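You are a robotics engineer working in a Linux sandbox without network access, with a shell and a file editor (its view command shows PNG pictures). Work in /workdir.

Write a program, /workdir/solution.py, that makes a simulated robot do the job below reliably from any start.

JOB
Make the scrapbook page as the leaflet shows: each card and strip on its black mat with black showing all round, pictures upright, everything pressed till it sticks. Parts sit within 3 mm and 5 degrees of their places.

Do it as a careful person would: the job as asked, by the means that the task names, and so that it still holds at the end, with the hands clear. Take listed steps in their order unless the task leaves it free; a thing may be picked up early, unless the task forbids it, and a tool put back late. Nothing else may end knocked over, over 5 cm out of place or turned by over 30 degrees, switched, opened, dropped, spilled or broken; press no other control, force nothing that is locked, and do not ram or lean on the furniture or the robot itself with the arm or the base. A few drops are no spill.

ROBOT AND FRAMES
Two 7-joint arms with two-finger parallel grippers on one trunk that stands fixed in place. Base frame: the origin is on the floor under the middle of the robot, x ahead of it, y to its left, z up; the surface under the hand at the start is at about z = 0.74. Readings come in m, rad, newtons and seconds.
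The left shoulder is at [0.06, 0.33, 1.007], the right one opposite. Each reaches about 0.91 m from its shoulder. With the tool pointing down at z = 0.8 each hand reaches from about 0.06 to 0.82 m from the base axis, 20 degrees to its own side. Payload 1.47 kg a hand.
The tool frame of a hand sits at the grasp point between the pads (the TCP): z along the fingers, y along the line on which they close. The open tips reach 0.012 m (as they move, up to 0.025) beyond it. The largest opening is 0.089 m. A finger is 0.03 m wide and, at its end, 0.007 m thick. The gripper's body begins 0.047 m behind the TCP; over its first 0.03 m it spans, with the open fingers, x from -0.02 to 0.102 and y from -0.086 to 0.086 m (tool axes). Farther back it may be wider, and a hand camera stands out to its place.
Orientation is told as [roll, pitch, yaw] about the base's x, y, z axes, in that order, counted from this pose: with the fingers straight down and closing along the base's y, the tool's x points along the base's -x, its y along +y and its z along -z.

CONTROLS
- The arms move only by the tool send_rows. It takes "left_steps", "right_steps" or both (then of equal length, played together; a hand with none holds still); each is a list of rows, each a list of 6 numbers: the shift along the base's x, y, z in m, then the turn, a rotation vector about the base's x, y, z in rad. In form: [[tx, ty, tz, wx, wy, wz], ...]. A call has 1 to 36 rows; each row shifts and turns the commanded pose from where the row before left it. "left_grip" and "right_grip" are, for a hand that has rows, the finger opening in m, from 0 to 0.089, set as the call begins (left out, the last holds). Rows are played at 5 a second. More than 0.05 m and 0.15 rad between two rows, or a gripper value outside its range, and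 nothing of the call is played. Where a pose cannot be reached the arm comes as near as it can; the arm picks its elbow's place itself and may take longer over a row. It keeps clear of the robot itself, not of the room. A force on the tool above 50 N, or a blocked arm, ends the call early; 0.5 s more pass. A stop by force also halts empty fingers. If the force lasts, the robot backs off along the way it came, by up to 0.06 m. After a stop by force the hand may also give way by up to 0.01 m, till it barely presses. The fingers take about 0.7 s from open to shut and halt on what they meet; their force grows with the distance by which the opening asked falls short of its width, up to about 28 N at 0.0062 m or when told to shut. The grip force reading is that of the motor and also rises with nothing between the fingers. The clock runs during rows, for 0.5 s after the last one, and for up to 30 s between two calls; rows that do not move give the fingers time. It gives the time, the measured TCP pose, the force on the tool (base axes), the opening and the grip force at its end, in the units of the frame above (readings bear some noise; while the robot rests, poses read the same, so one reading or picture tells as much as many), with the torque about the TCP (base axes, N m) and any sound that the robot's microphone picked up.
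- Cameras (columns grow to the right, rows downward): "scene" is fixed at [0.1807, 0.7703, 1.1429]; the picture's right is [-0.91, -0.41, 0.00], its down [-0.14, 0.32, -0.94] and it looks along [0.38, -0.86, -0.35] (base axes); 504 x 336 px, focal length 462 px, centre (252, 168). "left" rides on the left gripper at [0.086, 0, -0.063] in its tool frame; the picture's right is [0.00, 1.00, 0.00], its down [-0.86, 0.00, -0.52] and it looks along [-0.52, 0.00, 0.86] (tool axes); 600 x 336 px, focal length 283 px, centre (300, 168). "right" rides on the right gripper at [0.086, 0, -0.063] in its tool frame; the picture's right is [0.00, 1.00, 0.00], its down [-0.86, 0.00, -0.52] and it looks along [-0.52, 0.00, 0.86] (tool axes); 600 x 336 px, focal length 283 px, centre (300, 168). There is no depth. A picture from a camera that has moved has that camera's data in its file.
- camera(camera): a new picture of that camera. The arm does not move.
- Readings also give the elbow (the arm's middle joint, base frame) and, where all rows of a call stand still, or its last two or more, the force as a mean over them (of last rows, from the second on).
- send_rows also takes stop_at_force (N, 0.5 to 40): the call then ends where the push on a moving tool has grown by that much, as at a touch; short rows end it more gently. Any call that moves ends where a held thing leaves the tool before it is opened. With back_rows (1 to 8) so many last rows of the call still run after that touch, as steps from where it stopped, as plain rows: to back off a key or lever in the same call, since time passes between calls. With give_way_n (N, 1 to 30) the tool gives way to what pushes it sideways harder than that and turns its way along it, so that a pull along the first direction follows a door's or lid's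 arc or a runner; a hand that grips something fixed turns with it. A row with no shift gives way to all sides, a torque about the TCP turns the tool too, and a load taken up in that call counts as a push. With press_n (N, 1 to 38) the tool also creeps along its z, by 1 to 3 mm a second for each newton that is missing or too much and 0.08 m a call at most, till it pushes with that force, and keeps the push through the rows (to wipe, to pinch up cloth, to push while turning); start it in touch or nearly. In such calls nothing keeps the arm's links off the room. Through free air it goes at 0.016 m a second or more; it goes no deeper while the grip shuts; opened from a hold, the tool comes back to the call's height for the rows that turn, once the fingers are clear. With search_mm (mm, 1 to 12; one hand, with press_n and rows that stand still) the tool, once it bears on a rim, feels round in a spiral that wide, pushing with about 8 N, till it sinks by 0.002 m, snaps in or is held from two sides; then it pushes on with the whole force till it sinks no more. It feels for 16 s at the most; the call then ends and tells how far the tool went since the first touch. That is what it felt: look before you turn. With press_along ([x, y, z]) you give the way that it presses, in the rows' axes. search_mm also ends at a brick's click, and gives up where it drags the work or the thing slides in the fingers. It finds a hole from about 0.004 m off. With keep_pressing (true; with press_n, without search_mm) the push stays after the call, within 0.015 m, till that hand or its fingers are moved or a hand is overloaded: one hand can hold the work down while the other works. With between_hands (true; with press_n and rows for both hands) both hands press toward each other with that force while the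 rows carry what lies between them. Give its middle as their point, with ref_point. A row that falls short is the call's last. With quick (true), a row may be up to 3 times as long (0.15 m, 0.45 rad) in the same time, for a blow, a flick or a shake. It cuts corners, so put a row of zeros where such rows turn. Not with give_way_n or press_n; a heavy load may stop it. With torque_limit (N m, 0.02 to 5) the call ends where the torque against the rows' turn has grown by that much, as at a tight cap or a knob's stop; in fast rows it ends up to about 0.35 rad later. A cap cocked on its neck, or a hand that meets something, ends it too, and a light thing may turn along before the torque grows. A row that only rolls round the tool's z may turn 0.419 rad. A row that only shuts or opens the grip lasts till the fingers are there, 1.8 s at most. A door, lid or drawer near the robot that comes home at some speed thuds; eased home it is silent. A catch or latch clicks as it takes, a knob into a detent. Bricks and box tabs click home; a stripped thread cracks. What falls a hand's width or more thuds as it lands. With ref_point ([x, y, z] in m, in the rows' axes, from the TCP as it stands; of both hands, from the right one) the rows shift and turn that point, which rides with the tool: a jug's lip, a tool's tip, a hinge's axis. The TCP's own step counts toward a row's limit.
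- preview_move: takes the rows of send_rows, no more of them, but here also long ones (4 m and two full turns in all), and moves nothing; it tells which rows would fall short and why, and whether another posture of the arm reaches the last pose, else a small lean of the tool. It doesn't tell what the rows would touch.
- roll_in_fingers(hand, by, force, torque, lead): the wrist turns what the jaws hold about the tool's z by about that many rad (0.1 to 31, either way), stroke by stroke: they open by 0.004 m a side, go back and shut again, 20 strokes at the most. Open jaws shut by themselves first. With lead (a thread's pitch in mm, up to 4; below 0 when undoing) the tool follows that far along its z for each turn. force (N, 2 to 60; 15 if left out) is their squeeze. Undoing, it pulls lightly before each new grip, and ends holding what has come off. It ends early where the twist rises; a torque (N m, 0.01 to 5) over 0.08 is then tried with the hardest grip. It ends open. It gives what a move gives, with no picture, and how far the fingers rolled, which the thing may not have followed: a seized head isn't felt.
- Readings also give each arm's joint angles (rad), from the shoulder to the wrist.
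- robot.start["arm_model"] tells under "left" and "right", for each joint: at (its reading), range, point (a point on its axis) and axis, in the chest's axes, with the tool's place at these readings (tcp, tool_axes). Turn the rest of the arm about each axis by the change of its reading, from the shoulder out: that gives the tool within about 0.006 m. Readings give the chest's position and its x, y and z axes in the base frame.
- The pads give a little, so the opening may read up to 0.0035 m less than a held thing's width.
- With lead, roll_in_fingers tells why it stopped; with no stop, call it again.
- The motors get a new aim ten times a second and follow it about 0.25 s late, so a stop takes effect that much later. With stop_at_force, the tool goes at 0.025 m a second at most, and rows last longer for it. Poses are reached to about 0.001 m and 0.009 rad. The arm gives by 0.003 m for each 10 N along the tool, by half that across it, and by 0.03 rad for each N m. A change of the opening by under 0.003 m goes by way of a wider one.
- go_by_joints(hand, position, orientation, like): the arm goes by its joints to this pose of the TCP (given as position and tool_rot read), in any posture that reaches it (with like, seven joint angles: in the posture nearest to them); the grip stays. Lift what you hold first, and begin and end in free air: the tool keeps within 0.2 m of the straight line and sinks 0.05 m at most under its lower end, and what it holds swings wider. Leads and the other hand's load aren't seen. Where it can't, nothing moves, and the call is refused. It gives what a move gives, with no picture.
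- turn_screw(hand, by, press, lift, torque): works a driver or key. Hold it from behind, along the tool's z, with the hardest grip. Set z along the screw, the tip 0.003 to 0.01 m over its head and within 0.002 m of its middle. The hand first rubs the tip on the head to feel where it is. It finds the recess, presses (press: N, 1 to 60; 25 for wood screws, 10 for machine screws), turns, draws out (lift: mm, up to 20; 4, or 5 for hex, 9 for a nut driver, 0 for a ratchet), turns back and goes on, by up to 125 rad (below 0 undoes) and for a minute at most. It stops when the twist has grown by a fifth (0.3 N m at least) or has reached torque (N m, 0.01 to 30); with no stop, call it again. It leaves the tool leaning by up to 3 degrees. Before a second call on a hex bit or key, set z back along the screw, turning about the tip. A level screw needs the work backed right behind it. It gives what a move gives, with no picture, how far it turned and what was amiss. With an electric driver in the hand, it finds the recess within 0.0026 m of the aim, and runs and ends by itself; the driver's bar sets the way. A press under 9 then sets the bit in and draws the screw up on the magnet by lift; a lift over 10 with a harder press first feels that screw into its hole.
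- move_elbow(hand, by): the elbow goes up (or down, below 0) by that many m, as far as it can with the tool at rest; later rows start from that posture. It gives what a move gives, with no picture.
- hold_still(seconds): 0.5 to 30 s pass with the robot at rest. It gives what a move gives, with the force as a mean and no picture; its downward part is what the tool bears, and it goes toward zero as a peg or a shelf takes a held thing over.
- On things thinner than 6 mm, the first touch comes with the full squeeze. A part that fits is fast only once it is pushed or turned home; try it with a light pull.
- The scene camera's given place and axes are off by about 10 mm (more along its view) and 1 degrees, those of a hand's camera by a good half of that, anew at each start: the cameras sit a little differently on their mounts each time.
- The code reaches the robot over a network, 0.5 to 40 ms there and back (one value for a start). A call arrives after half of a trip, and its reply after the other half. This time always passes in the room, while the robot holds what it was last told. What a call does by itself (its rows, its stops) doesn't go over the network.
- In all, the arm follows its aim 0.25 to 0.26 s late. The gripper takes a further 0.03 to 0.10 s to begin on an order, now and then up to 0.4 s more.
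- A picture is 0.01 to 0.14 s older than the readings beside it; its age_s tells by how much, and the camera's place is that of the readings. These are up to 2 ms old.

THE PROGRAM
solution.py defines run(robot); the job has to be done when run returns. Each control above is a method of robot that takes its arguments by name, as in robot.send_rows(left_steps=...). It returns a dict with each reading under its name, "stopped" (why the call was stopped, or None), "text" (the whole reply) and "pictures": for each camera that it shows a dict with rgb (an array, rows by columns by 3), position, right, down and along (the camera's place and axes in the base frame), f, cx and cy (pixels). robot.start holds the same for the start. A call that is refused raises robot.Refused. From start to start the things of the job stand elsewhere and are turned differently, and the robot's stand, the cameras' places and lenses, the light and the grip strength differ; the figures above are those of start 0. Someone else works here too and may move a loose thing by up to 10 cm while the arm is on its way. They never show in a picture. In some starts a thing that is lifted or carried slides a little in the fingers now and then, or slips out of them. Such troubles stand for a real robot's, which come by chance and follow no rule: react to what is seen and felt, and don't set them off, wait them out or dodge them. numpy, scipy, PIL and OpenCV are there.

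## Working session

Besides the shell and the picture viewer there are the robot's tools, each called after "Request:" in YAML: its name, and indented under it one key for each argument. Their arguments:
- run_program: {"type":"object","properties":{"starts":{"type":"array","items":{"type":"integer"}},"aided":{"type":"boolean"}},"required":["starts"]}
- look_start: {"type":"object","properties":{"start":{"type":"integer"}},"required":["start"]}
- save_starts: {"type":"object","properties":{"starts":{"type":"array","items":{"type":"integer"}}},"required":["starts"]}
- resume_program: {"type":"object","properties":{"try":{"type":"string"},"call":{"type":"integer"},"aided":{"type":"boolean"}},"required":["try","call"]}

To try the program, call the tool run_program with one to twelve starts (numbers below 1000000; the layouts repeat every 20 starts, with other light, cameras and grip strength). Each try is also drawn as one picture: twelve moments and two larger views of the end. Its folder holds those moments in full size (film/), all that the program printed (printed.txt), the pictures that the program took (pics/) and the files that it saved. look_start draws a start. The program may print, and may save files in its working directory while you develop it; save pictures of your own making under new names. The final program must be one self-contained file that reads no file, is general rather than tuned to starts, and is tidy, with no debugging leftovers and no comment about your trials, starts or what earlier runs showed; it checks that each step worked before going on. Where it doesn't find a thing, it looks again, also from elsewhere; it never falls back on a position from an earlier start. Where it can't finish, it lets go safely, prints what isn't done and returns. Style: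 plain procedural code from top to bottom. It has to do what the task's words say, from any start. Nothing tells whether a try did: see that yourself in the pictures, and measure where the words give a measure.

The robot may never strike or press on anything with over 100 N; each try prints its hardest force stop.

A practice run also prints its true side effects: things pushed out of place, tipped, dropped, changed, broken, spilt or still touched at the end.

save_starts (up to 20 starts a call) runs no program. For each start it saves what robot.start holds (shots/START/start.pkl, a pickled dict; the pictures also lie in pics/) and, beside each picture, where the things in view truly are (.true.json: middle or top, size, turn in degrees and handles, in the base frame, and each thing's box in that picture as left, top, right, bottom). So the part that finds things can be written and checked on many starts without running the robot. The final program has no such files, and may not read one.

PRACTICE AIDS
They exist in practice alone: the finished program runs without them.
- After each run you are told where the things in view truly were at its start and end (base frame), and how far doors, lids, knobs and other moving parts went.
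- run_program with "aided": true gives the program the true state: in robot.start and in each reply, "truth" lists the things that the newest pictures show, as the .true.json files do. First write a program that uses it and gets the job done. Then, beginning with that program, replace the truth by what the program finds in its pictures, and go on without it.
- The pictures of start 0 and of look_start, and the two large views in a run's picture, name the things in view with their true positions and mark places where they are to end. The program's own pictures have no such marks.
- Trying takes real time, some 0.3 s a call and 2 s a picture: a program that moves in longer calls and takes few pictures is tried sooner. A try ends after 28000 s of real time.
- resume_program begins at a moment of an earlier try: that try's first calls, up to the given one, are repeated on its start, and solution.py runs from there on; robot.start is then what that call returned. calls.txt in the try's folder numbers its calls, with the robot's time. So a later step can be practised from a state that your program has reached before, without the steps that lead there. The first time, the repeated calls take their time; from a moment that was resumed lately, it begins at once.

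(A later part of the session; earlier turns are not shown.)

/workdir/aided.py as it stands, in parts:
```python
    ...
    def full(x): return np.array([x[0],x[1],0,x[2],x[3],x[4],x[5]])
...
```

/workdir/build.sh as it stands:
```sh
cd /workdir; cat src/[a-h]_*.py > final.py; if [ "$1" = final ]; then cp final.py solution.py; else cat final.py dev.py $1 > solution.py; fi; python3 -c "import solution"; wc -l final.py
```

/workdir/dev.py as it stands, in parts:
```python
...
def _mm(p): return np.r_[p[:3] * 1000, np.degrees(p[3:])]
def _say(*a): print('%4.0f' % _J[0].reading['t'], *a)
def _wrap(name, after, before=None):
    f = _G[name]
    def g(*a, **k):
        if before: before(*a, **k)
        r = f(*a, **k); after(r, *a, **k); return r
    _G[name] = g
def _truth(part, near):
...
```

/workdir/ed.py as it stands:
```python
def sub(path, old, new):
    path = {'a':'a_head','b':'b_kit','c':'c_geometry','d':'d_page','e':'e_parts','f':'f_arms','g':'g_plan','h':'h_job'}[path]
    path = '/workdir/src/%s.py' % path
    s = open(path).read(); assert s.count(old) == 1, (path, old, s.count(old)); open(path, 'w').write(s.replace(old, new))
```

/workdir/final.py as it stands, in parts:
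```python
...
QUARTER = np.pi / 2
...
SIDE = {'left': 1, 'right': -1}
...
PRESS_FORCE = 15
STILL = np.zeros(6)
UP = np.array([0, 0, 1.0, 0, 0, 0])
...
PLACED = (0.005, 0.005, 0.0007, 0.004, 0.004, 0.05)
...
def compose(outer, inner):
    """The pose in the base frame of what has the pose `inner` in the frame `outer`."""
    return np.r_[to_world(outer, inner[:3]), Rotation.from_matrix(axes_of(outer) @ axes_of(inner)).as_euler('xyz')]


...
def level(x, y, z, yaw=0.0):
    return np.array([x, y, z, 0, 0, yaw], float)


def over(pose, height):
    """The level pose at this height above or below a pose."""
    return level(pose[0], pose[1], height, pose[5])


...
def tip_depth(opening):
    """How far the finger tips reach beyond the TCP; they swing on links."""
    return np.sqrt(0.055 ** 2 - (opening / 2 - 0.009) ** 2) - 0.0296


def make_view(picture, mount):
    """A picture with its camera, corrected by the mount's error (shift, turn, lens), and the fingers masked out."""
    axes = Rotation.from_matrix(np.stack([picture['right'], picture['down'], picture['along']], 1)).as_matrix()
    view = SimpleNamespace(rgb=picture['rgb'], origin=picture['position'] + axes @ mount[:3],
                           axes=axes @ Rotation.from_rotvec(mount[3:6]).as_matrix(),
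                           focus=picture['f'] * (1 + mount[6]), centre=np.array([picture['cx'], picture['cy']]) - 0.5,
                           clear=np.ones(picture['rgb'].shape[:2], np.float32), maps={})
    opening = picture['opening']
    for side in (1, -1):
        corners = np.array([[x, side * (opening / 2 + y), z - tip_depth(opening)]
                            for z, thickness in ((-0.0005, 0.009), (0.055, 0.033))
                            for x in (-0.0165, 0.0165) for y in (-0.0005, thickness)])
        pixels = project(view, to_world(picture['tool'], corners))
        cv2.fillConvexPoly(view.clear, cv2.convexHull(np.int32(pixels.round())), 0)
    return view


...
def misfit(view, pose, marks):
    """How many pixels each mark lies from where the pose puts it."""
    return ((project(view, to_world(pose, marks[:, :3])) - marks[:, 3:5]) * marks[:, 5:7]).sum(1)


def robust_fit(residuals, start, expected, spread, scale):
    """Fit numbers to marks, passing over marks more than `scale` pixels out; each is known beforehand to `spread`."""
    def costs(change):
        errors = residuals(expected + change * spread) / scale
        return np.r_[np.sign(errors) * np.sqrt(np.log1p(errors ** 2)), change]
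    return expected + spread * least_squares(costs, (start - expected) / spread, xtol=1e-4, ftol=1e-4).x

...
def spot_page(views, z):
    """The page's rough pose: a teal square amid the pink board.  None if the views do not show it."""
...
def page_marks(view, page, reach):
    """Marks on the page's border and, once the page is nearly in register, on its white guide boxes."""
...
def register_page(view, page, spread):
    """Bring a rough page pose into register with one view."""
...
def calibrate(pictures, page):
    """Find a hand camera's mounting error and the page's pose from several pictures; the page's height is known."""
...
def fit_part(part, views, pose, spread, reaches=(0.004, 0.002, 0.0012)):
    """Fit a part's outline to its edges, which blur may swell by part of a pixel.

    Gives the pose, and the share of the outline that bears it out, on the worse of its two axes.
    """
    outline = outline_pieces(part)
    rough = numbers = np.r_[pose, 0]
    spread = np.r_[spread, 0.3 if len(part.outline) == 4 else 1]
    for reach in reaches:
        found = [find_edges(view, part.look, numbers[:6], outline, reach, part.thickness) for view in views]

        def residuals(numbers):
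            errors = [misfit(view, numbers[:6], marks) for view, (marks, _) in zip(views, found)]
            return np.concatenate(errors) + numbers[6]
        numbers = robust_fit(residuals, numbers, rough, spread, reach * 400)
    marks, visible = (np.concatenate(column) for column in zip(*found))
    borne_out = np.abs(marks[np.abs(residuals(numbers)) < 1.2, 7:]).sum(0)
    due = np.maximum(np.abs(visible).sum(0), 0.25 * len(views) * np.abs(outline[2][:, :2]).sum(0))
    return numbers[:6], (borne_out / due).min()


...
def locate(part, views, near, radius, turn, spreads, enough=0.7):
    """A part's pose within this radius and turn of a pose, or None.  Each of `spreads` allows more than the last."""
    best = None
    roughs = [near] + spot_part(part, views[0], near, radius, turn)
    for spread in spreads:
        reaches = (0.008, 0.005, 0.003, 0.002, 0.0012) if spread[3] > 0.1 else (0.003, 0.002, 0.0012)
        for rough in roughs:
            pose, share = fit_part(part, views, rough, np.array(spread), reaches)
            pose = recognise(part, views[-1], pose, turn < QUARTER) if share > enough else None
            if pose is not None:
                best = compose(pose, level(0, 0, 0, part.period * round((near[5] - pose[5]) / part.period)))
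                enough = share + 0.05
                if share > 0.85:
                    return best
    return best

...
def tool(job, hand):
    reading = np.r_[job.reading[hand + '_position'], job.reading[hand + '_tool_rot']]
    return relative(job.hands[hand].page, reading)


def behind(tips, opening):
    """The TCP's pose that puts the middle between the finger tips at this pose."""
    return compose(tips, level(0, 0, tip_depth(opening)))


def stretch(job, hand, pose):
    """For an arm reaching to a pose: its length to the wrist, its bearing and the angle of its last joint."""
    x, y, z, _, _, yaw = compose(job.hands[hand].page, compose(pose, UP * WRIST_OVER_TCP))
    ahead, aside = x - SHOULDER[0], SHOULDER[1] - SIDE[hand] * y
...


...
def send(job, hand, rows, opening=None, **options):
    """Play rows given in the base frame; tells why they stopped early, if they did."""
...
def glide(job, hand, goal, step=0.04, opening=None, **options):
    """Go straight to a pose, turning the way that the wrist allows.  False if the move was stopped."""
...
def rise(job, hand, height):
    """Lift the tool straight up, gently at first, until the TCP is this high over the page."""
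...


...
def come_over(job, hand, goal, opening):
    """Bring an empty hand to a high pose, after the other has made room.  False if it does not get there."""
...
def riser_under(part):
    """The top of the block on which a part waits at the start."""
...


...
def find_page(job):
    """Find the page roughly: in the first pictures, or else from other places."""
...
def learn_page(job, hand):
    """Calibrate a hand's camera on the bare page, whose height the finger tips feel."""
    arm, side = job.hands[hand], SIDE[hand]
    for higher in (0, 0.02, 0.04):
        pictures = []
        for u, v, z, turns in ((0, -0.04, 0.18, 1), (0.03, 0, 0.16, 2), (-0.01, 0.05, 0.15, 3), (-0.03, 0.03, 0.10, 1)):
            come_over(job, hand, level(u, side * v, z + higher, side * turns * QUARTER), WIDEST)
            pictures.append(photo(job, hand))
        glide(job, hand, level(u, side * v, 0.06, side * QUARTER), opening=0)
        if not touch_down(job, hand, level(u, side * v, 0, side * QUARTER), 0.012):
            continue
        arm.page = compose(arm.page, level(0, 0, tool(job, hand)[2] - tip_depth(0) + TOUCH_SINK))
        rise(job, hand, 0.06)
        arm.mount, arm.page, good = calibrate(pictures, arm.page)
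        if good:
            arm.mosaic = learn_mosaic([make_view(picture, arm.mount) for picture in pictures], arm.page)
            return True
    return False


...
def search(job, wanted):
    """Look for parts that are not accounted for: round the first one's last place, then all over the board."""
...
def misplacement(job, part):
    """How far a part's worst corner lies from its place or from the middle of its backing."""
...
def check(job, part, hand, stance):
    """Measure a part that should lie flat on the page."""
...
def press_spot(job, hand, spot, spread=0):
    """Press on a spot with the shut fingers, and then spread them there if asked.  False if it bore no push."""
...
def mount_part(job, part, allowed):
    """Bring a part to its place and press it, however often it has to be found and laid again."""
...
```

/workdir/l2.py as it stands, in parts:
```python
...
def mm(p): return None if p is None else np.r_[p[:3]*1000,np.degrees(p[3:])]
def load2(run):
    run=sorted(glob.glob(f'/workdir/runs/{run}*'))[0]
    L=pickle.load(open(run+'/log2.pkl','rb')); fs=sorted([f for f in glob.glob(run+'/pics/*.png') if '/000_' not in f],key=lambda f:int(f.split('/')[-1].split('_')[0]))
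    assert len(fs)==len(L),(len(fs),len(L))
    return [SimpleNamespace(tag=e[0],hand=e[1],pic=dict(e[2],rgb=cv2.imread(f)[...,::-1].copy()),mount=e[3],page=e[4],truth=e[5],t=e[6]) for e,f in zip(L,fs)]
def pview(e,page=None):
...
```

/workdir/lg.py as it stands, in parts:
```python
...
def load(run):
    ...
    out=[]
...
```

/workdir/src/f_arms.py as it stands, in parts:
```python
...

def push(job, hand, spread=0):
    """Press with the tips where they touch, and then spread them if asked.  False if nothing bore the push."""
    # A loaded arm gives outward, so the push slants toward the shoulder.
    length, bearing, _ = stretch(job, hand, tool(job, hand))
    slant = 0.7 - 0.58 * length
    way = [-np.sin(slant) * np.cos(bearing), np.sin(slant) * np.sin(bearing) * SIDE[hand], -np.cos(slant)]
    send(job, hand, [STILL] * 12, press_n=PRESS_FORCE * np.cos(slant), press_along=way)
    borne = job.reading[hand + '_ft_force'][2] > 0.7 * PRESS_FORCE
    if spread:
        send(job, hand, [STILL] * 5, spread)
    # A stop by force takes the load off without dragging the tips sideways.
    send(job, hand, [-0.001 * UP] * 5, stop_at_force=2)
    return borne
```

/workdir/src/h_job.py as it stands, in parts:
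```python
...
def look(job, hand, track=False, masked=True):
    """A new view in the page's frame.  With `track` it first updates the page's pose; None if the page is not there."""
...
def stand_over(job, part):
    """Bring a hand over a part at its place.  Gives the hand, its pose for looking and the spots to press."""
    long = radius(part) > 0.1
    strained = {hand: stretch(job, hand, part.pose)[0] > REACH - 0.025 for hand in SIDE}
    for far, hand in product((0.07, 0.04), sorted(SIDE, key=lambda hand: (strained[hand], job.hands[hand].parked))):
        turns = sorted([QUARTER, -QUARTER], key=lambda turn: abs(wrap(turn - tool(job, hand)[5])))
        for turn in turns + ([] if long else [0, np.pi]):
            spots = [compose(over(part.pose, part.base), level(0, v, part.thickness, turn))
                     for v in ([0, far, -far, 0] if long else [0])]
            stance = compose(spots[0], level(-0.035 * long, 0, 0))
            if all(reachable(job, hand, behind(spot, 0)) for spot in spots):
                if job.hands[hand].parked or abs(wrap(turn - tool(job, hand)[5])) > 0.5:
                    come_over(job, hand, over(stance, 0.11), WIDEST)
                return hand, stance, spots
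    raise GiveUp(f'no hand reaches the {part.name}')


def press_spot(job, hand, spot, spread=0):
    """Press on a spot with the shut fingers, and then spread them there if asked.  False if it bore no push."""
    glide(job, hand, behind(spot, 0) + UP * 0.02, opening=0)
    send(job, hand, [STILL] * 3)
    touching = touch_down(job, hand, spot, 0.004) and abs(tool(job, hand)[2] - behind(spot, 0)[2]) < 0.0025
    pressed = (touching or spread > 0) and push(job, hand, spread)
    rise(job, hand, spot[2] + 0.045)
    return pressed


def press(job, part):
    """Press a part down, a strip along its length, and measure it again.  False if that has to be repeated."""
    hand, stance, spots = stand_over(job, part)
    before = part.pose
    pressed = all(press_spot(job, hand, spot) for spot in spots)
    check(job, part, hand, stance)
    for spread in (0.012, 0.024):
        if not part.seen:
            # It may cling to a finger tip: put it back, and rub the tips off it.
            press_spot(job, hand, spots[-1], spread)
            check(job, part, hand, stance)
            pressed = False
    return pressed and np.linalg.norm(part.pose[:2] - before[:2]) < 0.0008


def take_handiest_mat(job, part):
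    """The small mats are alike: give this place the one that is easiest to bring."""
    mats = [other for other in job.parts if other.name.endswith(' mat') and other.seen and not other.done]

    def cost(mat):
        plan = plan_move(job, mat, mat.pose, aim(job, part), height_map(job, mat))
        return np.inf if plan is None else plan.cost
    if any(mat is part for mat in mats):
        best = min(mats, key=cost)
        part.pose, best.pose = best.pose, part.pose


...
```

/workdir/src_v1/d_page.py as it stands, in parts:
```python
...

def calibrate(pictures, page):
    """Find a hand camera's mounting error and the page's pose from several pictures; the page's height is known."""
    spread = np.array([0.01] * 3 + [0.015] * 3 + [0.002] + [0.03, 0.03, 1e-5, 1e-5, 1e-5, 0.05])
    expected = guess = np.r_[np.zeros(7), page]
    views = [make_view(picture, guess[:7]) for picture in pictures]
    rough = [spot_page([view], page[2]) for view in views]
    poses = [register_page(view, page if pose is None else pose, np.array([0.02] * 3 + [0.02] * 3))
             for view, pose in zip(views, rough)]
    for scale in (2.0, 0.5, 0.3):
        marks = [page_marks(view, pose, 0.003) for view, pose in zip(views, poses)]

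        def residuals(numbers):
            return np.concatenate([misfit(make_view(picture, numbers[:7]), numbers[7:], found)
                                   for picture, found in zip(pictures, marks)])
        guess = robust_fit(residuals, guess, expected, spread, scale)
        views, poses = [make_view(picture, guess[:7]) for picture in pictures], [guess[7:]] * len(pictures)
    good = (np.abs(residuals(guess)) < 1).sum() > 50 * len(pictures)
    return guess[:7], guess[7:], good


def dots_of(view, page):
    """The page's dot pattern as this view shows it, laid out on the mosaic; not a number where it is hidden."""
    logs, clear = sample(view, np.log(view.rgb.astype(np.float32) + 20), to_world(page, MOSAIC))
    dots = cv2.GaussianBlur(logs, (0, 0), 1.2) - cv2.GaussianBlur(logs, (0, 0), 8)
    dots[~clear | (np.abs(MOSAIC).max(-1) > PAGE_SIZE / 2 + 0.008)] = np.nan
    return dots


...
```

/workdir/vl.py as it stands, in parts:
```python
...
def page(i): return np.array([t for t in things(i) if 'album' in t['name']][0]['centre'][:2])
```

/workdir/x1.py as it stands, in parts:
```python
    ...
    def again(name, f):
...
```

View /workdir/v/a.png

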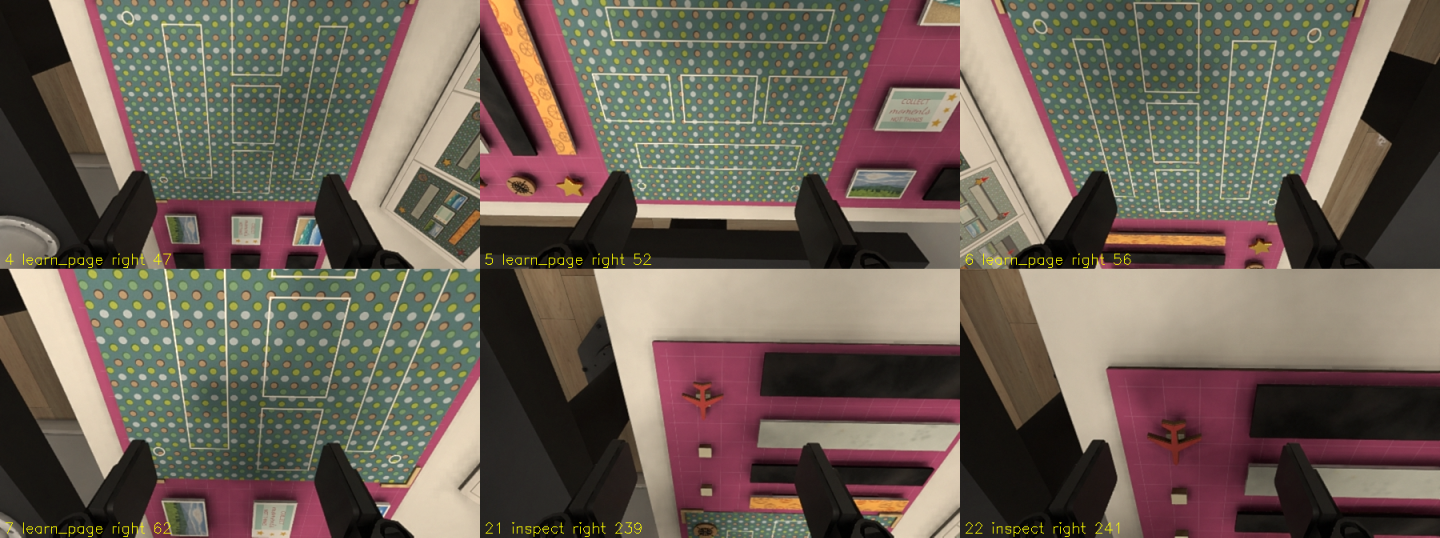

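```bash
cd /workdir && cat > cal1.py <<'EOF'
from l2 import *
import time
def show(run,i0):
    L=load2(run)[i0:i0+4]; pics=[e.pic for e in L]; page=L[0].page.copy(); page[2]=.748
    pg=[t for t in L[0].truth if 'album' in t['name']][0]; print(run,pg['centre'],mm(page))
    views=[make_view(p,np.zeros(7)) for p in pics]
    for v in views:
        r=spot_page([v],page[2]); p=register_page(v,page if r is None else r,np.array([.02]*6)); m=page_marks(v,p,.003)
        print('  ',mm(r),mm(p),len(m),(np.abs(misfit(v,p,m))<1).sum())
    mount,pg,good=calibrate(pics,page); print(mount*1e3,mm(pg),good)
    for p in pics:
        v=make_view(p,mount); m=page_marks(v,pg,.003); print('   ',len(m),(np.abs(misfit(v,pg,m))<1).sum())
if __name__=='__main__':
  for r in sys.argv[1:]: show(r,4)
EOF
python3 - <<'EOF'
import re
s=open('/workdir/l2.py').read()
s=s.replace("    assert len(fs)==len(L),(len(fs),len(L))\n","    if len(fs)!=len(L): L=L[:8]\n")
open('/workdir/l2.py','w').write(s)
EOF
python3 cal1.py 055_start52 054_start52 050_start52
```

```text
055_start52 [0.48, -0.06, 0.747] [470. -60. 748.   0.   0.   0.]
   [494. -42. 748.   0.   0.   0.] [496.1 -44.5 754.    2.6   0.1  -1.6] 35 28
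   [500. -54. 748.   0.   0.  -2.] [503.2 -43.4 752.1  -0.8   0.3  -0.7] 40 33
   [464. -84. 748.   0.   0.   0.] [458.5 -88.7 757.6  -0.7   0.5  -0.5] 34 28
   [494. -42. 748.   0.   0.   0.] [492.8 -42.4 749.    0.3  -0.8  -0.6] 25 23
[-10.7  -9.6 -27.8  -7.4  -9.5 -11.4  -0.6] [495.1 -44.9 748.   -0.   -0.   -0.3] True
    30 30
    118 118
    92 81
    25 24
054_start52 [0.48, -0.06, 0.747] [470. -60. 748.   0.   0.   0.]
   [494. -42. 748.   0.   0.   0.] [491.3 -47.1 747.    1.   -0.6  -0.6] 31 27
   [500. -54. 748.   0.   0.  -2.] [503.  -43.7 752.1  -0.6   0.3  -0.7] 41 35
   [494. -84. 748.   0.   0.  -2.] [496.6 -85.3 752.9  -0.4   0.9  -0.5] 36 31
   [494. -42. 748.   0.   0.   0.] [492.7 -42.4 749.1   0.3  -0.8  -0.6] 25 23
[  0.6   5.6   8.1   5.5   3.2 -31.3   0.3] [494.7 -43.5 748.   -0.    0.    1.1] False
    30 25
    42 33
    25 18
    20 9
050_start52 [0.48, -0.06, 0.747] [470. -60. 748.   0.   0.   0.]
   [494. -42. 748.   0.   0.   0.] [490.6 -47.3 746.5   0.8  -0.6  -0.8] 33 30
   [500. -54. 748.   0.   0.  -2.] [503.1 -43.5 752.1  -0.7   0.3  -0.7] 40 34
   [494. -84. 748.   0.   0.  -2.] [496.3 -85.2 752.9  -0.4   0.8  -0.5] 36 28
   [494. -42. 748.   0.   0.   0.] [493.2 -42.8 749.1   0.3  -0.6  -0.6] 26 23
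[  0.6   6.2   8.1   6.1   4.  -34.1   0.7] [494.4 -43.7 748.   -0.   -0.    1.3] False
    28 24
    40 32
    26 15
    16 12
```

```bash
cd /workdir && cat > cal2.py <<'EOF'
from l2 import *
import time,os
def sets():
    seen={}
    for d in sorted(glob.glob('runs/0*_start*')):
        if not os.path.exists(d+'/log2.pkl'): continue
        L=pickle.load(open(d+'/log2.pkl','rb'))
        if len(L)<8 or [e[0] for e in L[:8]]!=['learn_page']*8 or [e[1] for e in L[:8]]!=['left']*4+['right']*4: continue
        seen[d.split('start')[1]]=d
    out=[]
    for s,d in seen.items():
        L=load2(d.split('/')[1])
        for i0 in (0,4):
            pg=[t for e in L[:8] if e.truth for t in e.truth if 'album' in t['name']]
            page=L[i0].page.copy(); page[2]=.748
            out.append((s,L[i0].hand,[e.pic for e in L[i0:i0+4]],page,pg[0]['centre'] if pg else None))
    return out
if __name__=='__main__':
    S=sets(); pickle.dump(S,open('calsets.pkl','wb')); print(len(S))
    for s,h,pics,page,tr in S:
        t0=time.time(); mount,pg,good=calibrate(pics,page); c=[]
        for p in pics:
            v=make_view(p,mount); m=page_marks(v,pg,.003); c.append('%d/%d'%((np.abs(misfit(v,pg,m))<1).sum(),len(m)))
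        print(s,h[0],mount*1e3,(pg[:2]-tr[:2])*1e3 if tr else '',good,*c,'%.1fs'%(time.time()-t0),flush=True)
EOF
time python3 cal2.py
```

```text
62
7 l [-5.5 -0.9  6.7  0.8 -0.6  3.   1. ] [-0.3 -0.2] True 120/120 118/118 112/112 79/79 3.0s
7 r [-1.6  5.1 -4.2 -0.2  4.8  6.3  0.9] [-0.2  1.2] True 112/112 116/116 108/108 77/77 2.9s
0 l [-0.1 -5.5 -5.7 -1.2  5.4 -0.1 -0.8] [-0.3  1. ] True 118/118 119/119 119/119 86/86 2.6s
0 r [ 5.3 -1.6 -1.6 -8.8 -4.2  1.3 -0.9] [0.9 0. ] True 116/116 120/120 114/114 80/80 2.7s
12 l [-5.1 -0.5  2.9 -3.2 -1.4 -0.7  0.2] [ 0.7 -0.4] True 119/119 118/118 115/115 79/79 3.2s
12 r [ -4.4  -0.6 -10.2 -15.7  -1.1  -0.4   0.9] [-1.3 -0.3] True 115/115 117/117 109/109 84/84 2.9s
3 l [  5.2  -2.2  -1.2  12.5  13.8 -12.1  -0.5] [0.1 0.9] True 122/122 118/118 111/111 83/83 2.7s
3 r [ 0.7  3.3 -0.6 -3.7 -1.5 -5.8 -1.1] [ 0.8 -1. ] True 110/110 116/116 115/115 72/72 2.7s
8 l [  2.1  -2.3 -13.9  -6.4  -9.9   0.2   0.2] [-0.6  0.2] True 117/117 118/118 114/114 86/86 3.0s
8 r [-1.5 -5.1 -0.6 -3.1  7.8  7.9 -0.9] [0.4 0.9] True 118/118 120/120 115/115 82/82 2.8s
1 l [-4.3  1.4  7.6 -8.2  9.4 -4.5 -1.2] [ 0.9 -0.2] True 119/119 108/108 111/111 77/77 2.8s
1 r [ 0.9 -0.8 -8.5 -3.1  3.9  8.6  1.1] [-0.5 -0.3] True 115/115 118/118 114/114 79/79 3.4s
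10 l [-0.6  0.9 -1.7 14.9 -3.8 -5.9 -0.6] [-0.8  0.5] True 115/115 117/117 114/114 77/77 3.1s
10 r [ -2.4   1.7  10.9  10.1   2.  -10.6  -0.7] [0.6 1. ] True 120/120 118/118 112/112 76/76 3.0s
6 l [-0.6 -1.4 -3.5  5.1 -2.9  3.7 -0.9] [0.6 1. ] True 117/117 119/119 114/114 81/81 3.1s
6 r [  1.4   1.6   3.1  -9.9   0.1 -11.6   0.5] [ 0.8 -0.7] True 114/114 116/116 112/112 75/75 3.3s
11 l [ -3.6  -3.1   0.4   4.5   2.7 -14.1   0.6] [ 0.4 -1. ] True 117/117 120/120 116/116 83/83 3.4s
11 r [  8.3   4.  -16.8  -0.2  -2.4  -3.   -1. ] [-0.6 -0.1] True 113/113 114/114 115/115 76/76 3.2s
16 l [ 1.4 -0.4 -7.3  5.2  5.5 10.6 -0.9] [-0.3 -0.7] True 117/117 118/118 111/111 84/84 3.0s
16 r [ 6.6  3.4 13.  -9.3  1.5  2.5 -0.9] [-0.5  1. ] True 112/112 107/107 109/109 68/68 3.1s
19 l [-1.1  0.2 -1.8  6.9 -1.7 -1.1 -0.8] [0.2 0.7] True 118/118 118/118 112/112 82/82 4.1s
19 r [ 5.1 -2.4 -0.  -1.8  9.1  2.2 -1.5] [ 0.7 -0.6] True 117/117 119/119 117/117 80/80 3.2s
2 l [ 3.   9.3  1.   6.4 -9.6 -0.4 -3.3] [-0.2  1.1] True 113/113 114/114 112/112 74/74 3.2s
2 r [-2.9 -4.2 -2.2 -8.2 -1.9 -4.6  0.7] [1.  0.6] True 116/116 120/120 113/113 80/80 2.6s
20 l [  0.7   0.6   9.5   5.6 -16.    4.3  -2.9] [-0.2  0.9] True 116/116 119/119 112/112 77/77 2.8s
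20 r [ 0.1 -3.6 -1.7  5.6  0.7 -0.2  0.5] [ 0.7 -0.3] True 116/116 119/119 118/118 81/81 3.3s
23 l [-4.3  1.1 -7.  -0.8  7.3  7.8  0.1] [ 0.4 -0.2] True 115/115 117/117 114/114 79/79 3.5s
23 r [-1.9  2.9  3.6  0.4 -2.1 -9.8 -0.4] [-0.9  0. ] True 114/114 115/115 111/111 76/76 3.9s
25 l [  0.5  -2.    0.8   2.4 -18.9   6.3  -1.3] [ 0.2 -0.2] True 116/116 118/118 114/114 78/78 4.1s
25 r [ 2.  -2.3  7.1  3.8 -5.5 -8.4 -0.2] [-1.  -0.4] True 117/117 118/118 115/115 77/77 3.4s
34 l [-2.3 -3.6  1.1 -6.3 -2.4 -0.2  1.1] [ 0.9 -0.9] True 117/117 120/120 112/115 79/79 2.9s
34 r [  4.9   3.9   4.8  -0.3 -10.1   2.2  -1.4] [-0.5 -1. ] True 114/114 116/116 110/110 76/76 2.9s
37 l [-0.3 -1.3 -1.   9.8  4.9  4.7 -1.1] [-0.7  0.1] True 116/116 117/117 114/114 79/79 2.9s
37 r [  0.5   1.4   0.2  -3.2   7.4 -11.7  -1.2] [0.4 0.7] True 116/116 117/117 114/114 78/78 3.7s
38 l [ 4.3 -5.7  2.9  0.8 -4.3  2.7 -0.2] [ 1.  -0.4] True 119/119 121/121 116/116 81/81 4.0s
38 r [-1.3  8.8 -3.4 -1.8 -2.8  3.7 -1.4] [-0.3 -0.9] True 113/113 105/105 106/107 75/75 2.8s
9 l [ -0.6  -2.8   9.5   4.3   2.  -13.2   0.1] [1.  0.3] True 117/118 121/121 113/113 77/77 3.2s
9 r [-0.5 -3.4  9.2  3.4 -6.5 -1.2 -0.7] [-0.2 -0.9] True 121/121 121/121 117/117 78/78 3.7s
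21 l [ 2.7  3.   6.1  3.   5.3 17.2 -2.2] [0.6 0.5] True 115/115 110/110 109/109 76/76 3.0s
21 r [-5.   3.  -8.  -3.9  9.   6.2 -0.2] [-0.7 -0.7] True 113/113 114/114 111/111 76/76 3.3s
27 l [-3.6  0.3 -2.7  2.8  1.1 10.5 -2.1] [ 0.6 -0.2] True 116/116 117/117 114/114 78/78 3.4s
27 r [-3.6  1.4  6.3 10.9  1.7 -6.9 -0.3] [-1.  -0.3] True 119/119 118/118 113/113 77/77 3.2s
28 l [ 2.7 -4.  -2.  -0.5  4.8  5.3 -1.1] [0.8 0.1] True 118/118 120/120 116/116 84/84 3.1s
28 r [ 0.4 -0.4 -4.8 -3.4 -6.  -6.1 -1.3] [-0.4 -0.7] True 116/116 118/118 114/114 74/77 3.1s
32 l [ 8.2  6.6 -4.3 -7.6  4.7  5.   1.5] [-0.8 -0.2] True 113/113 114/114 105/105 75/75 2.9s
32 r [-4.1 -0.3  7.2  4.6  4.2  4.1  0. ] [0.2 1.1] True 118/118 120/120 112/112 77/77 2.8s
33 l [  5.    1.2 -11.5  -5.7 -17.   -4.9  -1.3] [-0.1 -0.5] True 113/113 116/116 113/113 78/78 2.7s
33 r [ 1.6 -0.3  7.  -5.1 -5.   0.2  0.9] [-0.8  0.6] True 117/117 111/111 111/111 77/77 3.4s
36 l [ 3.6 -2.3 -6.4 -5.9 -2.3 10.8  0.4] [-0.4 -0.1] True 115/115 120/120 111/111 80/80 3.1s
36 r [ -2.2   3.9 -12.1  -2.8  -2.3   1.4  -1.3] [0.7 0.6] True 112/112 117/117 109/109 78/78 3.2s
40 l [ 2.6  4.3 -4.3 -0.5  8.8 10.9  0.7] [1.  0.4] True 113/113 116/116 108/108 76/76 2.8s
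40 r [ -0.3  -3.8 -12.3  -0.6  -6.9  13.3  -2.1] [ 0.5 -0.7] True 117/117 119/119 115/115 86/86 2.7s
47 l [ 2.8 -1.  -2.2 20.1 -9.9 -5.2 -2. ] [0.8 0.5] True 117/117 118/118 118/118 82/82 2.9s
47 r [  1.8   2.   -3.3   8.5 -11.5  10.2   2.8] [-0.9 -0.1] True 114/114 117/117 114/114 77/77 3.5s
41 l [ 2.   0.4  0.9  1.6  1.  -0.4  0.1] [-0.4 -0.6] True 118/118 118/118 110/110 85/85 3.6s
41 r [ 6.6 -7.5 12.6  8.3 12.  -1.1 -0.6] [-0.6  1.2] True 123/123 121/121 124/124 82/82 3.6s
52 l [  1.9   2.7 -13.2  -6.3  10.9  19.6  -2.8] [-0.7  0.3] True 112/112 116/116 110/110 78/78 3.9s
52 r [-10.7  -9.6 -27.8  -7.4  -9.5 -11.4  -0.6] [15.1 15.1] True 30/30 118/118 81/92 24/25 3.9s
55 l [-3.4  3.5 -4.5  4.  -3.5  3.  -1.5] [0.5 0.4] True 113/113 116/116 114/114 78/78 4.1s
55 r [-5.   0.5  9.2 -2.6 -4.4  9.3 -0.6] [ 0.1 -0.8] True 117/117 115/115 112/112 74/74 3.7s
61 l [ -0.1   1.    0.9 -12.2  -3.    3.6   0.1] [-0.6  0.2] True 116/116 116/116 113/113 75/75 3.5s
61 r [-5.1 -0.4 -6.8 -2.7  3.3 -6.4 -1.5] [0.6 0.4] True 113/113 118/118 111/111 80/80 3.2s
real	3m58.973s
user	3m51.386s
sys	0m2.107s
```

```bash
cd /workdir && cat > /tmp/e.py <<'EOF'
from ed import sub
old=open('src/d_page.py').read()
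a=old.index('def calibrate'); b=old.index('def dots_of')
new='''def calibrate(pictures, page):
    """A hand camera's mounting error and the page's pose, whose height is known.  None unless all pictures agree."""
    spread = np.array([0.01] * 3 + [0.015] * 3 + [0.002] + [0.03, 0.03, 1e-5, 1e-5, 1e-5, 0.05])
    # The error is largest along the camera's view, so the search sets out from several places on that line.
    for depth in (0, -0.013, 0.013, -0.026, 0.026):
        guess = np.r_[0, 0, depth, np.zeros(4), page]
        views = [make_view(picture, guess[:7]) for picture in pictures]
        rough = [spot_page([view], page[2]) for view in views]
        poses = [register_page(view, page if pose is None else pose, np.full(6, 0.02))
                 for view, pose in zip(views, rough)]
        for scale in (2.0, 0.5, 0.3):
            marks = [page_marks(view, pose, 0.003) for view, pose in zip(views, poses)]

            def residuals(numbers):
                return np.concatenate([misfit(make_view(picture, numbers[:7]), numbers[7:], found)
                                       for picture, found in zip(pictures, marks)])
            guess = robust_fit(residuals, guess, np.r_[np.zeros(7), page], spread, scale)
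            views, poses = [make_view(picture, guess[:7]) for picture in pictures], [guess[7:]] * len(pictures)
        agreeing = [(np.abs(misfit(view, guess[7:], found)) < 1).sum() for view, found in zip(views, marks)]
        if min(agreeing) > 50 and np.mean(agreeing) > 80:
            return guess[:7], guess[7:]
    return None


'''
open('src/d_page.py','w').write(old[:a]+new+old[b:])
sub('h', '''        arm.mount, arm.page, good = calibrate(pictures, arm.page)
        if good:
''', '''        found = calibrate(pictures, arm.page)
        if found is not None:
            arm.mount, arm.page = found
''')
EOF
python3 /tmp/e.py && sh build.sh && cat > cal3.py <<'EOF'
from l2 import *
import time,final
S=pickle.load(open('calsets.pkl','rb')); rng=np.random.default_rng(int(sys.argv[1]))
n=[0]; sp=final.spot_page
def cnt(*a): n[0]+=1; return sp(*a)
final.spot_page=cnt
for k in [S.index(x) for x in S if x[0]=='52'][:0]+list(rng.permutation(len(S))[:int(sys.argv[2])]):
    s,h,pics,page,tr=S[k]
    d=rng.normal(size=3)*[.005,.005,.014]; w=rng.normal(size=3)*.012; P=[]
    for p in pics:
        A=np.stack([p['right'],p['down'],p['along']],1); B=A@Rotation.from_rotvec(w).as_matrix()
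        P.append(dict(p,position=np.array(p['position'])+A@d,right=B[:,0],down=B[:,1],along=B[:,2]))
    n[0]=0; t0=time.time(); r=calibrate(P,page)
    print(s,h[0],n[0]//4,None if r is None else (r[0]*1e3,(r[1][:2]-tr[:2])*1e3),'' if r else (d*1e3,w*1e3),'%.0fs'%(time.time()-t0),flush=True)
EOF
(python3 cal3.py 1 45 > m1.txt & python3 cal3.py 2 45 > m2.txt; wait); cat m1.txt m2.txt | sed 's/array//g' | awk '$3>1' ; cat m1.txt m2.txt | wc -l;  cat m1.txt m2.txt | sed 's/.*array(\[\(.*\)\]))/\1/' | awk -F'[, ]+' '{print}' | sort | awk 'NR<4||NR>86'
```

```text
1173 final.py
37 r 2 (([  4.7,   9. , -24.3,  -1.9,  15.6, -13.4,  -1.3]), ([0.4, 0.7]))  9s
7 l 3 (([-5.1, -1.5, 30.1, -9.2,  6.3, 17. ,  1.1]), ([-0.3, -0.2]))  15s
11 r 2 (([ 13. ,   5.8, -23.8,   7.6,   0.4,   3.7,  -1. ]), ([-0.6, -0.1]))  9s
9 r 3 (([  5.7,  -6.3,  25.2,  12.3, -10.9,  -6.1,  -0.7]), ([-0.2, -0.9]))  14s
25 r 3 (([ -6.9,   0.9,  28.6,  -3.7,  -1.3, -12.3,  -0.1]), ([-1. , -0.4]))  14s
61 r 2 (([ -1.9,   3.3, -18.8,  -2.2,  24.7, -13.9,  -1.6]), ([0.6, 0.4]))  7s
40 l 2 (([  2.1,   5.8, -24.4,  -0.5,   4.9,  -0.5,   0.6]), ([1. , 0.4]))  8s
25 l 2 (([ -5.7,  -2.3, -20.2,   2.5, -10. ,   0.6,  -1.4]), ([ 0.2, -0.2]))  7s
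40 l 2 (([  7.5,   3.7, -19.9,   9.4,  -8.4,  18.9,   0.6]), ([1. , 0.4]))  8s
3 l 3 (([  8.5,   1.7,  20.8,  15.8,   8.9, -22.9,  -0.4]), ([0.1, 0.9]))  13s
6 l 4 (([ -3.2,   0.8, -32.5,   5.7,  -8.9,  14.9,  -1. ]), ([0.6, 1. ]))  17s
12 l 3 (([-8.4, -0.5, 21.9,  6.5,  0.9, 24.6,  0.3]), ([ 0.7, -0.4]))  15s
8 r 2 (([ -8.5,   0.9, -32.8, -11.8,  13.7,  30.7,  -0.9]), ([0.4, 0.9]))  8s
11 l 2 (([ -0.1,   2.9, -25.7,  -5.7,  11.8,  -5. ,   0.5]), ([ 0.4, -1. ]))  8s
52 r 2 (([  3.1,  10.1, -26.3,   7.7,  -3.6,  -1.8,  -0.5]), ([0.9, 1.1]))  8s
10 r 3 (([-9.9, -1.1, 29.8,  1.1, -7.6, 21.5, -0.7]), ([0.6, 1. ]))  12s
20 l 5 (([ 4.8,  2.4, 36.4, 18.3, -4.7, -1.9, -2.8]), ([-0.2,  0.9]))  17s
61 r 2 (([ -7.7,   3.4, -28.3, -18.8,   9.6,  -5.9,  -1.6]), ([0.6, 0.4]))  7s
90
 0.2, -0.2  3s
 0.2, -0.2  7s
 0.4, -0.2  4s
1. , 0.4  8s
1. , 0.4  8s
1. , 0.6  3s
1. , 0.6  3s
```

```bash
cd /workdir && grep -c None m1.txt m2.txt; cat > xc8.py <<'EOF'

def _setup(job):
    find_page(job); [learn_page(job, h) for h in SIDE]; search(job, job.parts); job.risers = [riser_under(p) for p in job.parts if p.seen]
def _tz(job, h, part):
    r = job.robot.camera(camera=h); _TR[0] = r.get('truth'); key = part.name.split()[0]
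    c = [t for t in _TR[0] if key in t['name']]
    return c and (c[0]['centre'], c[0]['yaw'], c[0]['tilt'])
def _ps(job, h, spot, var):
    glide(job, h, behind(spot, 0) + UP * .008, opening=0)
    length, bearing, _ = stretch(job, h, tool(job, h)); slant = 0.7 - 0.58 * length
    way = np.array([-np.sin(slant) * np.cos(bearing), np.sin(slant) * np.sin(bearing) * SIDE[h], -np.cos(slant), 0, 0, 0])
    if var == 'quick':
        send(job, h, [-UP * .004] * 2 + [way * .002] * 2 + [STILL] * 3); F = job.reading[h + '_ft_force']
        send(job, h, [-way * .004, UP * .01, UP * .015])
    else:
        glide(job, h, behind(spot, 0) + UP * .0015, .004); glide(job, h, behind(spot, 0) - UP * .003, .0002, stop_at_force=2); F = job.reading[h + '_ft_force']
        send(job, h, [UP * .0002] * 14); rise(job, h, spot[2] + .045)
    return F
def make_page(job):
    _setup(job); rng = np.random.default_rng(int(job.hands['left'].mount[0] * 1e7) % 1000)
    part = job.parts[10]; mount_part(job, part, .0025); h = 'right'
    V = ['quick', 'slow', 'quick']; N = [0] * 3; E = [0] * 3
    try:
      for block in range(6):
        k = block % 3; there = False
        for n in range(40):
            spot = compose(over(part.pose, 0), level(*rng.uniform(-.0007, .0007, 2), part.thickness, -QUARTER))
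            if not there: come_over(job, h, over(spot, .08), 0); there = True
            ok = _ps(job, h, spot, V[k]); t = _tz(job, h, part); N[k] += 1; bad = not t or t[0][2] > .748 + .008 or t[2] > 1
            if n < 3: _say('RES force', V[k], ok, t)
            if bad: E[k] += 1; _say('RES EVENT', V[k], n, ok, t)
            if bad or n % 10 == 9:
                check(job, part, h, spot)
                for spread in (.012, .024):
                    if not part.seen: press_spot(job, h, spot, spread); check(job, part, h, spot); _say('RES   rub', spread, part.seen)
                if not part.seen or misplacement(job, part) > .004: _say('RES remount'); mount_part(job, part, .0025); there = False
                else: glide(job, h, over(spot, .05), opening=0); send(job, h, [STILL] * 3)
    finally: _say('RES', V, N, E)
EOF
sh build.sh xc8.py
```

```text
m1.txt:0
m2.txt:0
1173 final.py
```

Request:
run_program:
  starts: [41,52]
  aided: true

```text
start 41: the program ran to its end; ended at 431 s after 326 calls; force stops 0; side effects: none; picture: runs/056_start41/film.png
truly, at the start (base frame, m): thin black strip middle [0.42, 0.135, 0.756], turned 0.0 degrees; orange pattern strip middle [0.42, 0.08, 0.756], turned 0.0 degrees; small black mat middle [0.495, -0.442, 0.756], turned -90.0 degrees; small beach print middle [0.495, -0.328, 0.756], turned -90.0 degrees; small black mat middle [0.385, -0.442, 0.756], turned -90.0 degrees; motto card middle [0.385, -0.328, 0.756], turned -90.0 degrees; small black mat middle [0.275, -0.442, 0.756], turned -90.0 degrees; small hills print middle [0.275, -0.328, 0.756], turned -90.0 degrees; broad black strip middle [0.42, 0.264, 0.756], turned 0.0 degrees; grey marbled band middle [0.42, 0.196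, 0.756], turned 0.0 degrees; gold chipboard star middle [0.262, 0.095, 0.757], turned -90.0 degrees; brown chipboard compass middle [0.26, 0.165, 0.756], turned -90.0 degrees; red chipboard aeroplane middle [0.26, 0.235, 0.757], turned -90.0 degrees; polka-dot album page middle [0.38, -0.11, 0.747], turned -90.0 degrees; pink project board middle [0.38, -0.11, 0.747], turned -90.0 degrees; scrapbook page leaflet middle [0.712, -0.187, 0.873], turned -88.0 degrees
truly, at the end (base frame, m): thin black strip middle [0.42, 0.135, 0.756], turned 0.0 degrees; orange pattern strip middle [0.42, 0.08, 0.756], turned 0.0 degrees; small black mat middle [0.495, -0.442, 0.756], turned -90.0 degrees; small beach print middle [0.495, -0.328, 0.756], turned -90.0 degrees; small black mat middle [0.385, -0.442, 0.756], turned -90.0 degrees; motto card middle [0.385, -0.328, 0.756], turned -90.0 degrees; small black mat middle [0.275, -0.442, 0.756], turned -90.0 degrees; small hills print middle [0.275, -0.328, 0.756], turned -90.0 degrees; broad black strip middle [0.42, 0.264, 0.756], turned 0.0 degrees; grey marbled band middle [0.42, 0.196, 0.756], turned 0.0 degrees; gold chipboard star middle [0.262, 0.095, 0.757], turned -90.0 degrees; brown chipboard compass middle [0.26, 0.165, 0.756], turned -90.0 degrees; red chipboard aeroplane middle [0.56, -0.222, 0.755], turned -86.0 degrees
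Not done: left mat, middle mat, right mat, broad black strip, thin black strip, beach print, motto card, hills print, grey band, orange strip, aeroplane, compass, star

start 52: the program ran to its end; ended at 907 s after 700 calls; force stops 0; side effects: none; picture: runs/056_start52/film.png
truly, at the start (base frame, m): thin black strip middle [0.52, 0.185, 0.756], turned 0.0 degrees; orange pattern strip middle [0.52, 0.13, 0.756], turned 0.0 degrees; small black mat middle [0.595, -0.392, 0.756], turned -90.0 degrees; small beach print middle [0.595, -0.278, 0.756], turned -90.0 degrees; small black mat middle [0.485, -0.392, 0.756], turned -90.0 degrees; motto card middle [0.485, -0.278, 0.756], turned -90.0 degrees; small black mat middle [0.375, -0.392, 0.756], turned -90.0 degrees; small hills print middle [0.375, -0.278, 0.756], turned -90.0 degrees; broad black strip middle [0.52, 0.314, 0.756], turned 0.0 degrees; grey marbled band middle [0.52, 0.246, 0.756], turned 0.0 degrees; gold chipboard star middle [0.362, 0.145, 0.757], turned -90.0 degrees; brown chipboard compass middle [0.36, 0.215, 0.756], turned -90.0 degrees; red chipboard aeroplane middle [0.36, 0.285, 0.757], turned -90.0 degrees; polka-dot album page middle [0.48, -0.06, 0.747], turned -90.0 degrees; pink project board middle [0.48, -0.06, 0.747], turned -90.0 degrees; scrapbook page leaflet middle [0.81, -0.024, 0.873], turned -92.0 degrees
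truly, at the end (base frame, m): thin black strip middle [0.52, 0.185, 0.756], turned 0.0 degrees; orange pattern strip middle [0.52, 0.13, 0.756], turned 0.0 degrees; small black mat middle [0.596, -0.392, 0.756], turned -90.0 degrees; small beach print middle [0.595, -0.278, 0.756], turned -90.0 degrees; small black mat middle [0.486, -0.392, 0.756], turned -90.0 degrees; motto card middle [0.485, -0.278, 0.756], turned -90.0 degrees; small black mat middle [0.376, -0.392, 0.756], turned -90.0 degrees; small hills print middle [0.375, -0.278, 0.756], turned -90.0 degrees; broad black strip middle [0.52, 0.314, 0.756], turned 0.0 degrees; grey marbled band middle [0.52, 0.246, 0.756], turned 0.0 degrees; gold chipboard star middle [0.362, 0.145, 0.757], turned -90.0 degrees; brown chipboard compass middle [0.36, 0.215, 0.756], turned -90.0 degrees; red chipboard aeroplane middle [0.628, -0.14, 0.75], turned -78.0 degrees
Not done: left mat, middle mat, right mat, broad black strip, thin black strip, beach print, motto card, hills print, grey band, orange strip, aeroplane, compass, star
```

```bash
cd /workdir; for d in runs/056_*; do echo $d; grep -n -E "learn|RES|STOP|SOUND|FAIL|Stopped" $d/out.txt | cut -c1-250 | head -60; done
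```

```text
runs/056_start41
2:  32 learn left True [ 2.2  0.3  1.6  1.6 -0.2  1.9 -2. ] [ 379.5 -110.7  747.9   -0.     0.    -0.1]
4:  68 learn right True [ 6.4 -7.3 12.5  8.1 13.6 -3.6 -0.3] [ 379.3 -109.2  748.1   -0.     0.     0.1]
33: 188 RES force quick [-0.9, -0.8, 4.1] ([0.507, -0.223, 0.75], -90.0, 0)
34: 191 RES force quick [-1.8, -0.9, 5.1] ([0.508, -0.223, 0.75], -90.0, 0)
35: 195 RES force quick [-0.1, 0.0, 5.6] ([0.508, -0.223, 0.75], -90.0, 0)
40: 292 RES EVENT quick 24 [-1.0, -0.4, 4.6] ([0.509, -0.224, 0.775], -90.0, 5)
49: 319 RES   rub 0.012 False
55: 339 RES   rub 0.024 False
56: 339 RES remount
77: 423 RES ['quick', 'slow', 'quick'] [25, 0, 0] [1, 0, 0]
78:Stopped: no hand can take the aeroplane to its place
runs/056_start52
2:  31 learn left True [  1.7   2.4 -13.3  -7.   11.2  19.6  -1.7] [479.3 -59.7 747.8   0.   -0.   -0.1]
4:  67 learn right True [  2.5   2.3 -20.1  -8.   -5.9 -17.8  -0.3] [480.8 -58.9 747.7  -0.   -0.    0.2]
33: 192 RES force quick [-0.9, -0.7, 5.5] ([0.606, -0.175, 0.75], -90.0, 0)
34: 196 RES force quick [0.9, -1.0, 3.1] ([0.606, -0.175, 0.75], -90.0, 0)
35: 199 RES force quick [1.6, 0.5, 3.5] ([0.606, -0.175, 0.75], -90.0, 0)
42: 358 RES EVENT quick 39 [-2.4, 0.3, 3.9] ([0.609, -0.173, 0.776], -90.0, 9)
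50: 380 RES   rub 0.012 True
51: 380 RES remount
67: 444 RES force slow [-0.5, -0.1, 0.4] ([0.608, -0.173, 0.75], -90.0, 0)
68: 452 RES force slow [-0.2, 1.4, 0.2] ([0.608, -0.173, 0.75], -90.0, 0)
69: 460 RES force slow [-0.8, 0.2, 0.4] ([0.608, -0.177, 0.762], -88.0, 31)
70: 460 RES EVENT slow 2 [-0.8, 0.2, 0.4] ([0.608, -0.177, 0.762], -88.0, 31)
79: 488 RES   rub 0.012 False
85: 509 RES   rub 0.024 False
86: 509 RES remount
91: 531  PICK FAILED 0.03 0.0 None
97: 565  PICK FAILED 0.0308 0.0 None
127: 768 RES EVENT slow 11 [0.0, -1.1, 0.6] ([0.611, -0.174, 0.769], -84.0, 5)
136: 797 RES   rub 0.012 False
142: 818 RES   rub 0.024 False
143: 818 RES remount
164: 899 RES ['quick', 'slow', 'quick'] [40, 12, 0] [1, 2, 0]
165:Stopped: no hand can take the aeroplane to its place
```

```bash
cd /workdir && cp -r src src_v2 && cat > /tmp/e.py <<'EOF'
from ed import sub
s=open('src/f_arms.py').read(); a=s.index('def push(')
open('src/f_arms.py','w').write(s[:a]+'''def push(job, hand, spread=0):
    """Press with the tips from just over a surface, spread them there if asked, and lift them a little.

    Gives the TCP's height under the load, or infinity if nothing bore the push.
    """
    # A loaded arm gives outward, so the push slants toward the shoulder.
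    length, bearing, _ = stretch(job, hand, tool(job, hand))
    slant = 0.7 - 0.58 * length
    way = [-np.sin(slant) * np.cos(bearing), np.sin(slant) * np.sin(bearing) * SIDE[hand], -np.cos(slant)]
    send(job, hand, [STILL] * 10, press_n=PRESS_FORCE * np.cos(slant), press_along=way)
    height = tool(job, hand)[2] if job.reading[hand + '_ft_force'][2] > 0.7 * PRESS_FORCE else np.inf
    if spread:
        send(job, hand, [STILL] * 5, spread)
    # A stop by force takes the load off without dragging the tips sideways.
    send(job, hand, [-0.001 * UP] * 5 + [0.004 * UP] * 3, stop_at_force=2, back_rows=3)
    return height
''')
sub('e', "Gives the pose, and the share of the outline that bears it out, on the worse of its two axes.", "Gives the pose, and the share of the outline that bears it out, on each of its two axes.")
sub('e', "return numbers[:6], (borne_out / due).min()", "return numbers[:6], borne_out / due")
sub('e', """            pose, share = fit_part(part, views, rough, np.array(spread), reaches)
""", """            pose, shares = fit_part(part, views, rough, np.array(spread), reaches)
            share = shares.min()
""")
s=open('src/h_job.py').read(); a=s.index('def press_spot('); b=s.index('def take_handiest_mat')
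open('src/h_job.py','w').write(s[:a]+'''def press_spot(job, hand, spot, spread=0):
    """Press on a spot with the shut fingers, and then spread them there if asked.  False if it bore no push."""
    goal = behind(spot, 0)
    glide(job, hand, goal + UP * 0.012, opening=0)
    send(job, hand, [STILL] * 3)
    glide(job, hand, goal + UP * 0.003, 0.004, stop_at_force=3)
    height = push(job, hand, spread)
    rise(job, hand, goal[2] + 0.012)
    return abs(height - goal[2]) < 0.0025


def stays_down(job, part, hand):
    """Whether a part still lies under the finger tips that have pressed it."""
    return fit_part(part, [look(job, hand)], part.pose, np.array(PLACED))[1].max() > 0.55


def press(job, part):
    """Press a part down, a strip along its length, and measure it again.  False if that has to be repeated."""
    hand, stance, spots = stand_over(job, part)
    before, pressed = part.pose, True
    for spot in spots:
        pressed = press_spot(job, hand, spot)
        for spread in (0.012, 0.024, 0.012):
            if stays_down(job, part, hand):
                break
            # It may cling to a finger tip: put it back, and rub the tips off it.
            press_spot(job, hand, spot, spread)
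            pressed = False
        if not pressed:
            break
    rise(job, hand, 0.06)
    check(job, part, hand, stance)
    return pressed and np.linalg.norm(part.pose[:2] - before[:2]) < 0.0008


'''+s[b:])
sub('h', "([0, far, -far, 0] if long else [0])]", "([0, far, -far] if long else [0])]")
EOF
python3 /tmp/e.py; cat >> dev.py <<'EOF'
_wrap('push', lambda r, job, hand, spread=0: _say('   pushed %.1f' % ((r - tip_depth(0)) * 1e3), spread, 'then %.1f' % ((tool(job, hand)[2] - tip_depth(0)) * 1e3)))
_fp = fit_part; _SH = [None]
def fit_part(*a, **k):
    r = _fp(*a, **k); _SH[0] = r[1]; return r
_wrap('stays_down', lambda r, job, part, hand: _say('   stays' if r else '   CLINGS', '#%d' % (len(_LOG) - 1), part.name, '%.2f %.2f' % tuple(_SH[0]), '|', _truth(part, part.pose)))
EOF
cat > xc9.py <<'EOF'

def _setup(job):
    find_page(job); [learn_page(job, h) for h in SIDE]; search(job, job.parts); job.risers = [riser_under(p) for p in job.parts if p.seen]
_V = [0]; _send = send
def send(job, hand, rows, opening=None, **k):
    if k.get('back_rows') and _V[0] == 1:
        length, bearing, _ = stretch(job, hand, tool(job, hand)); slant = 0.7 - 0.58 * length
        way = np.array([-np.sin(slant) * np.cos(bearing), np.sin(slant) * np.sin(bearing) * SIDE[hand], -np.cos(slant), 0, 0, 0])
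        return _send(job, hand, [-way * .006] * 2 + [UP * .006] * 2)
    return _send(job, hand, rows, opening, **k)
def make_page(job):
    _setup(job); part = job.parts[10]; mount_part(job, part, .0025); N = [0] * 2; E = [0] * 2
    try:
      for block in range(6):
        _V[0] = k = block % 2
        for m in range(4):
            h, stance, spots = stand_over(job, part); p0 = part.pose
            for n in range(10):
                ok = press_spot(job, h, spots[0]); N[k] += 1
                if not stays_down(job, part, h):
                    E[k] += 1; _say('RES EVENT', k, ok, _truth(part, part.pose))
                    for spread in (.012, .024, .012):
                        press_spot(job, h, spots[0], spread); r = stays_down(job, part, h); _say('RES   rub', r, _truth(part, part.pose))
                        if r: break
                    break
            rise(job, h, .06); check(job, part, h, stance); _say('RES drift', k, n + 1, _mm(part.pose - p0)[[0, 1, 5]])
            if not part.seen or misplacement(job, part) > .004: _say('RES remount'); mount_part(job, part, .0025)
    finally: _say('RES', N, E)
EOF
sh build.sh xc9.py
```

```text
1187 final.py
```

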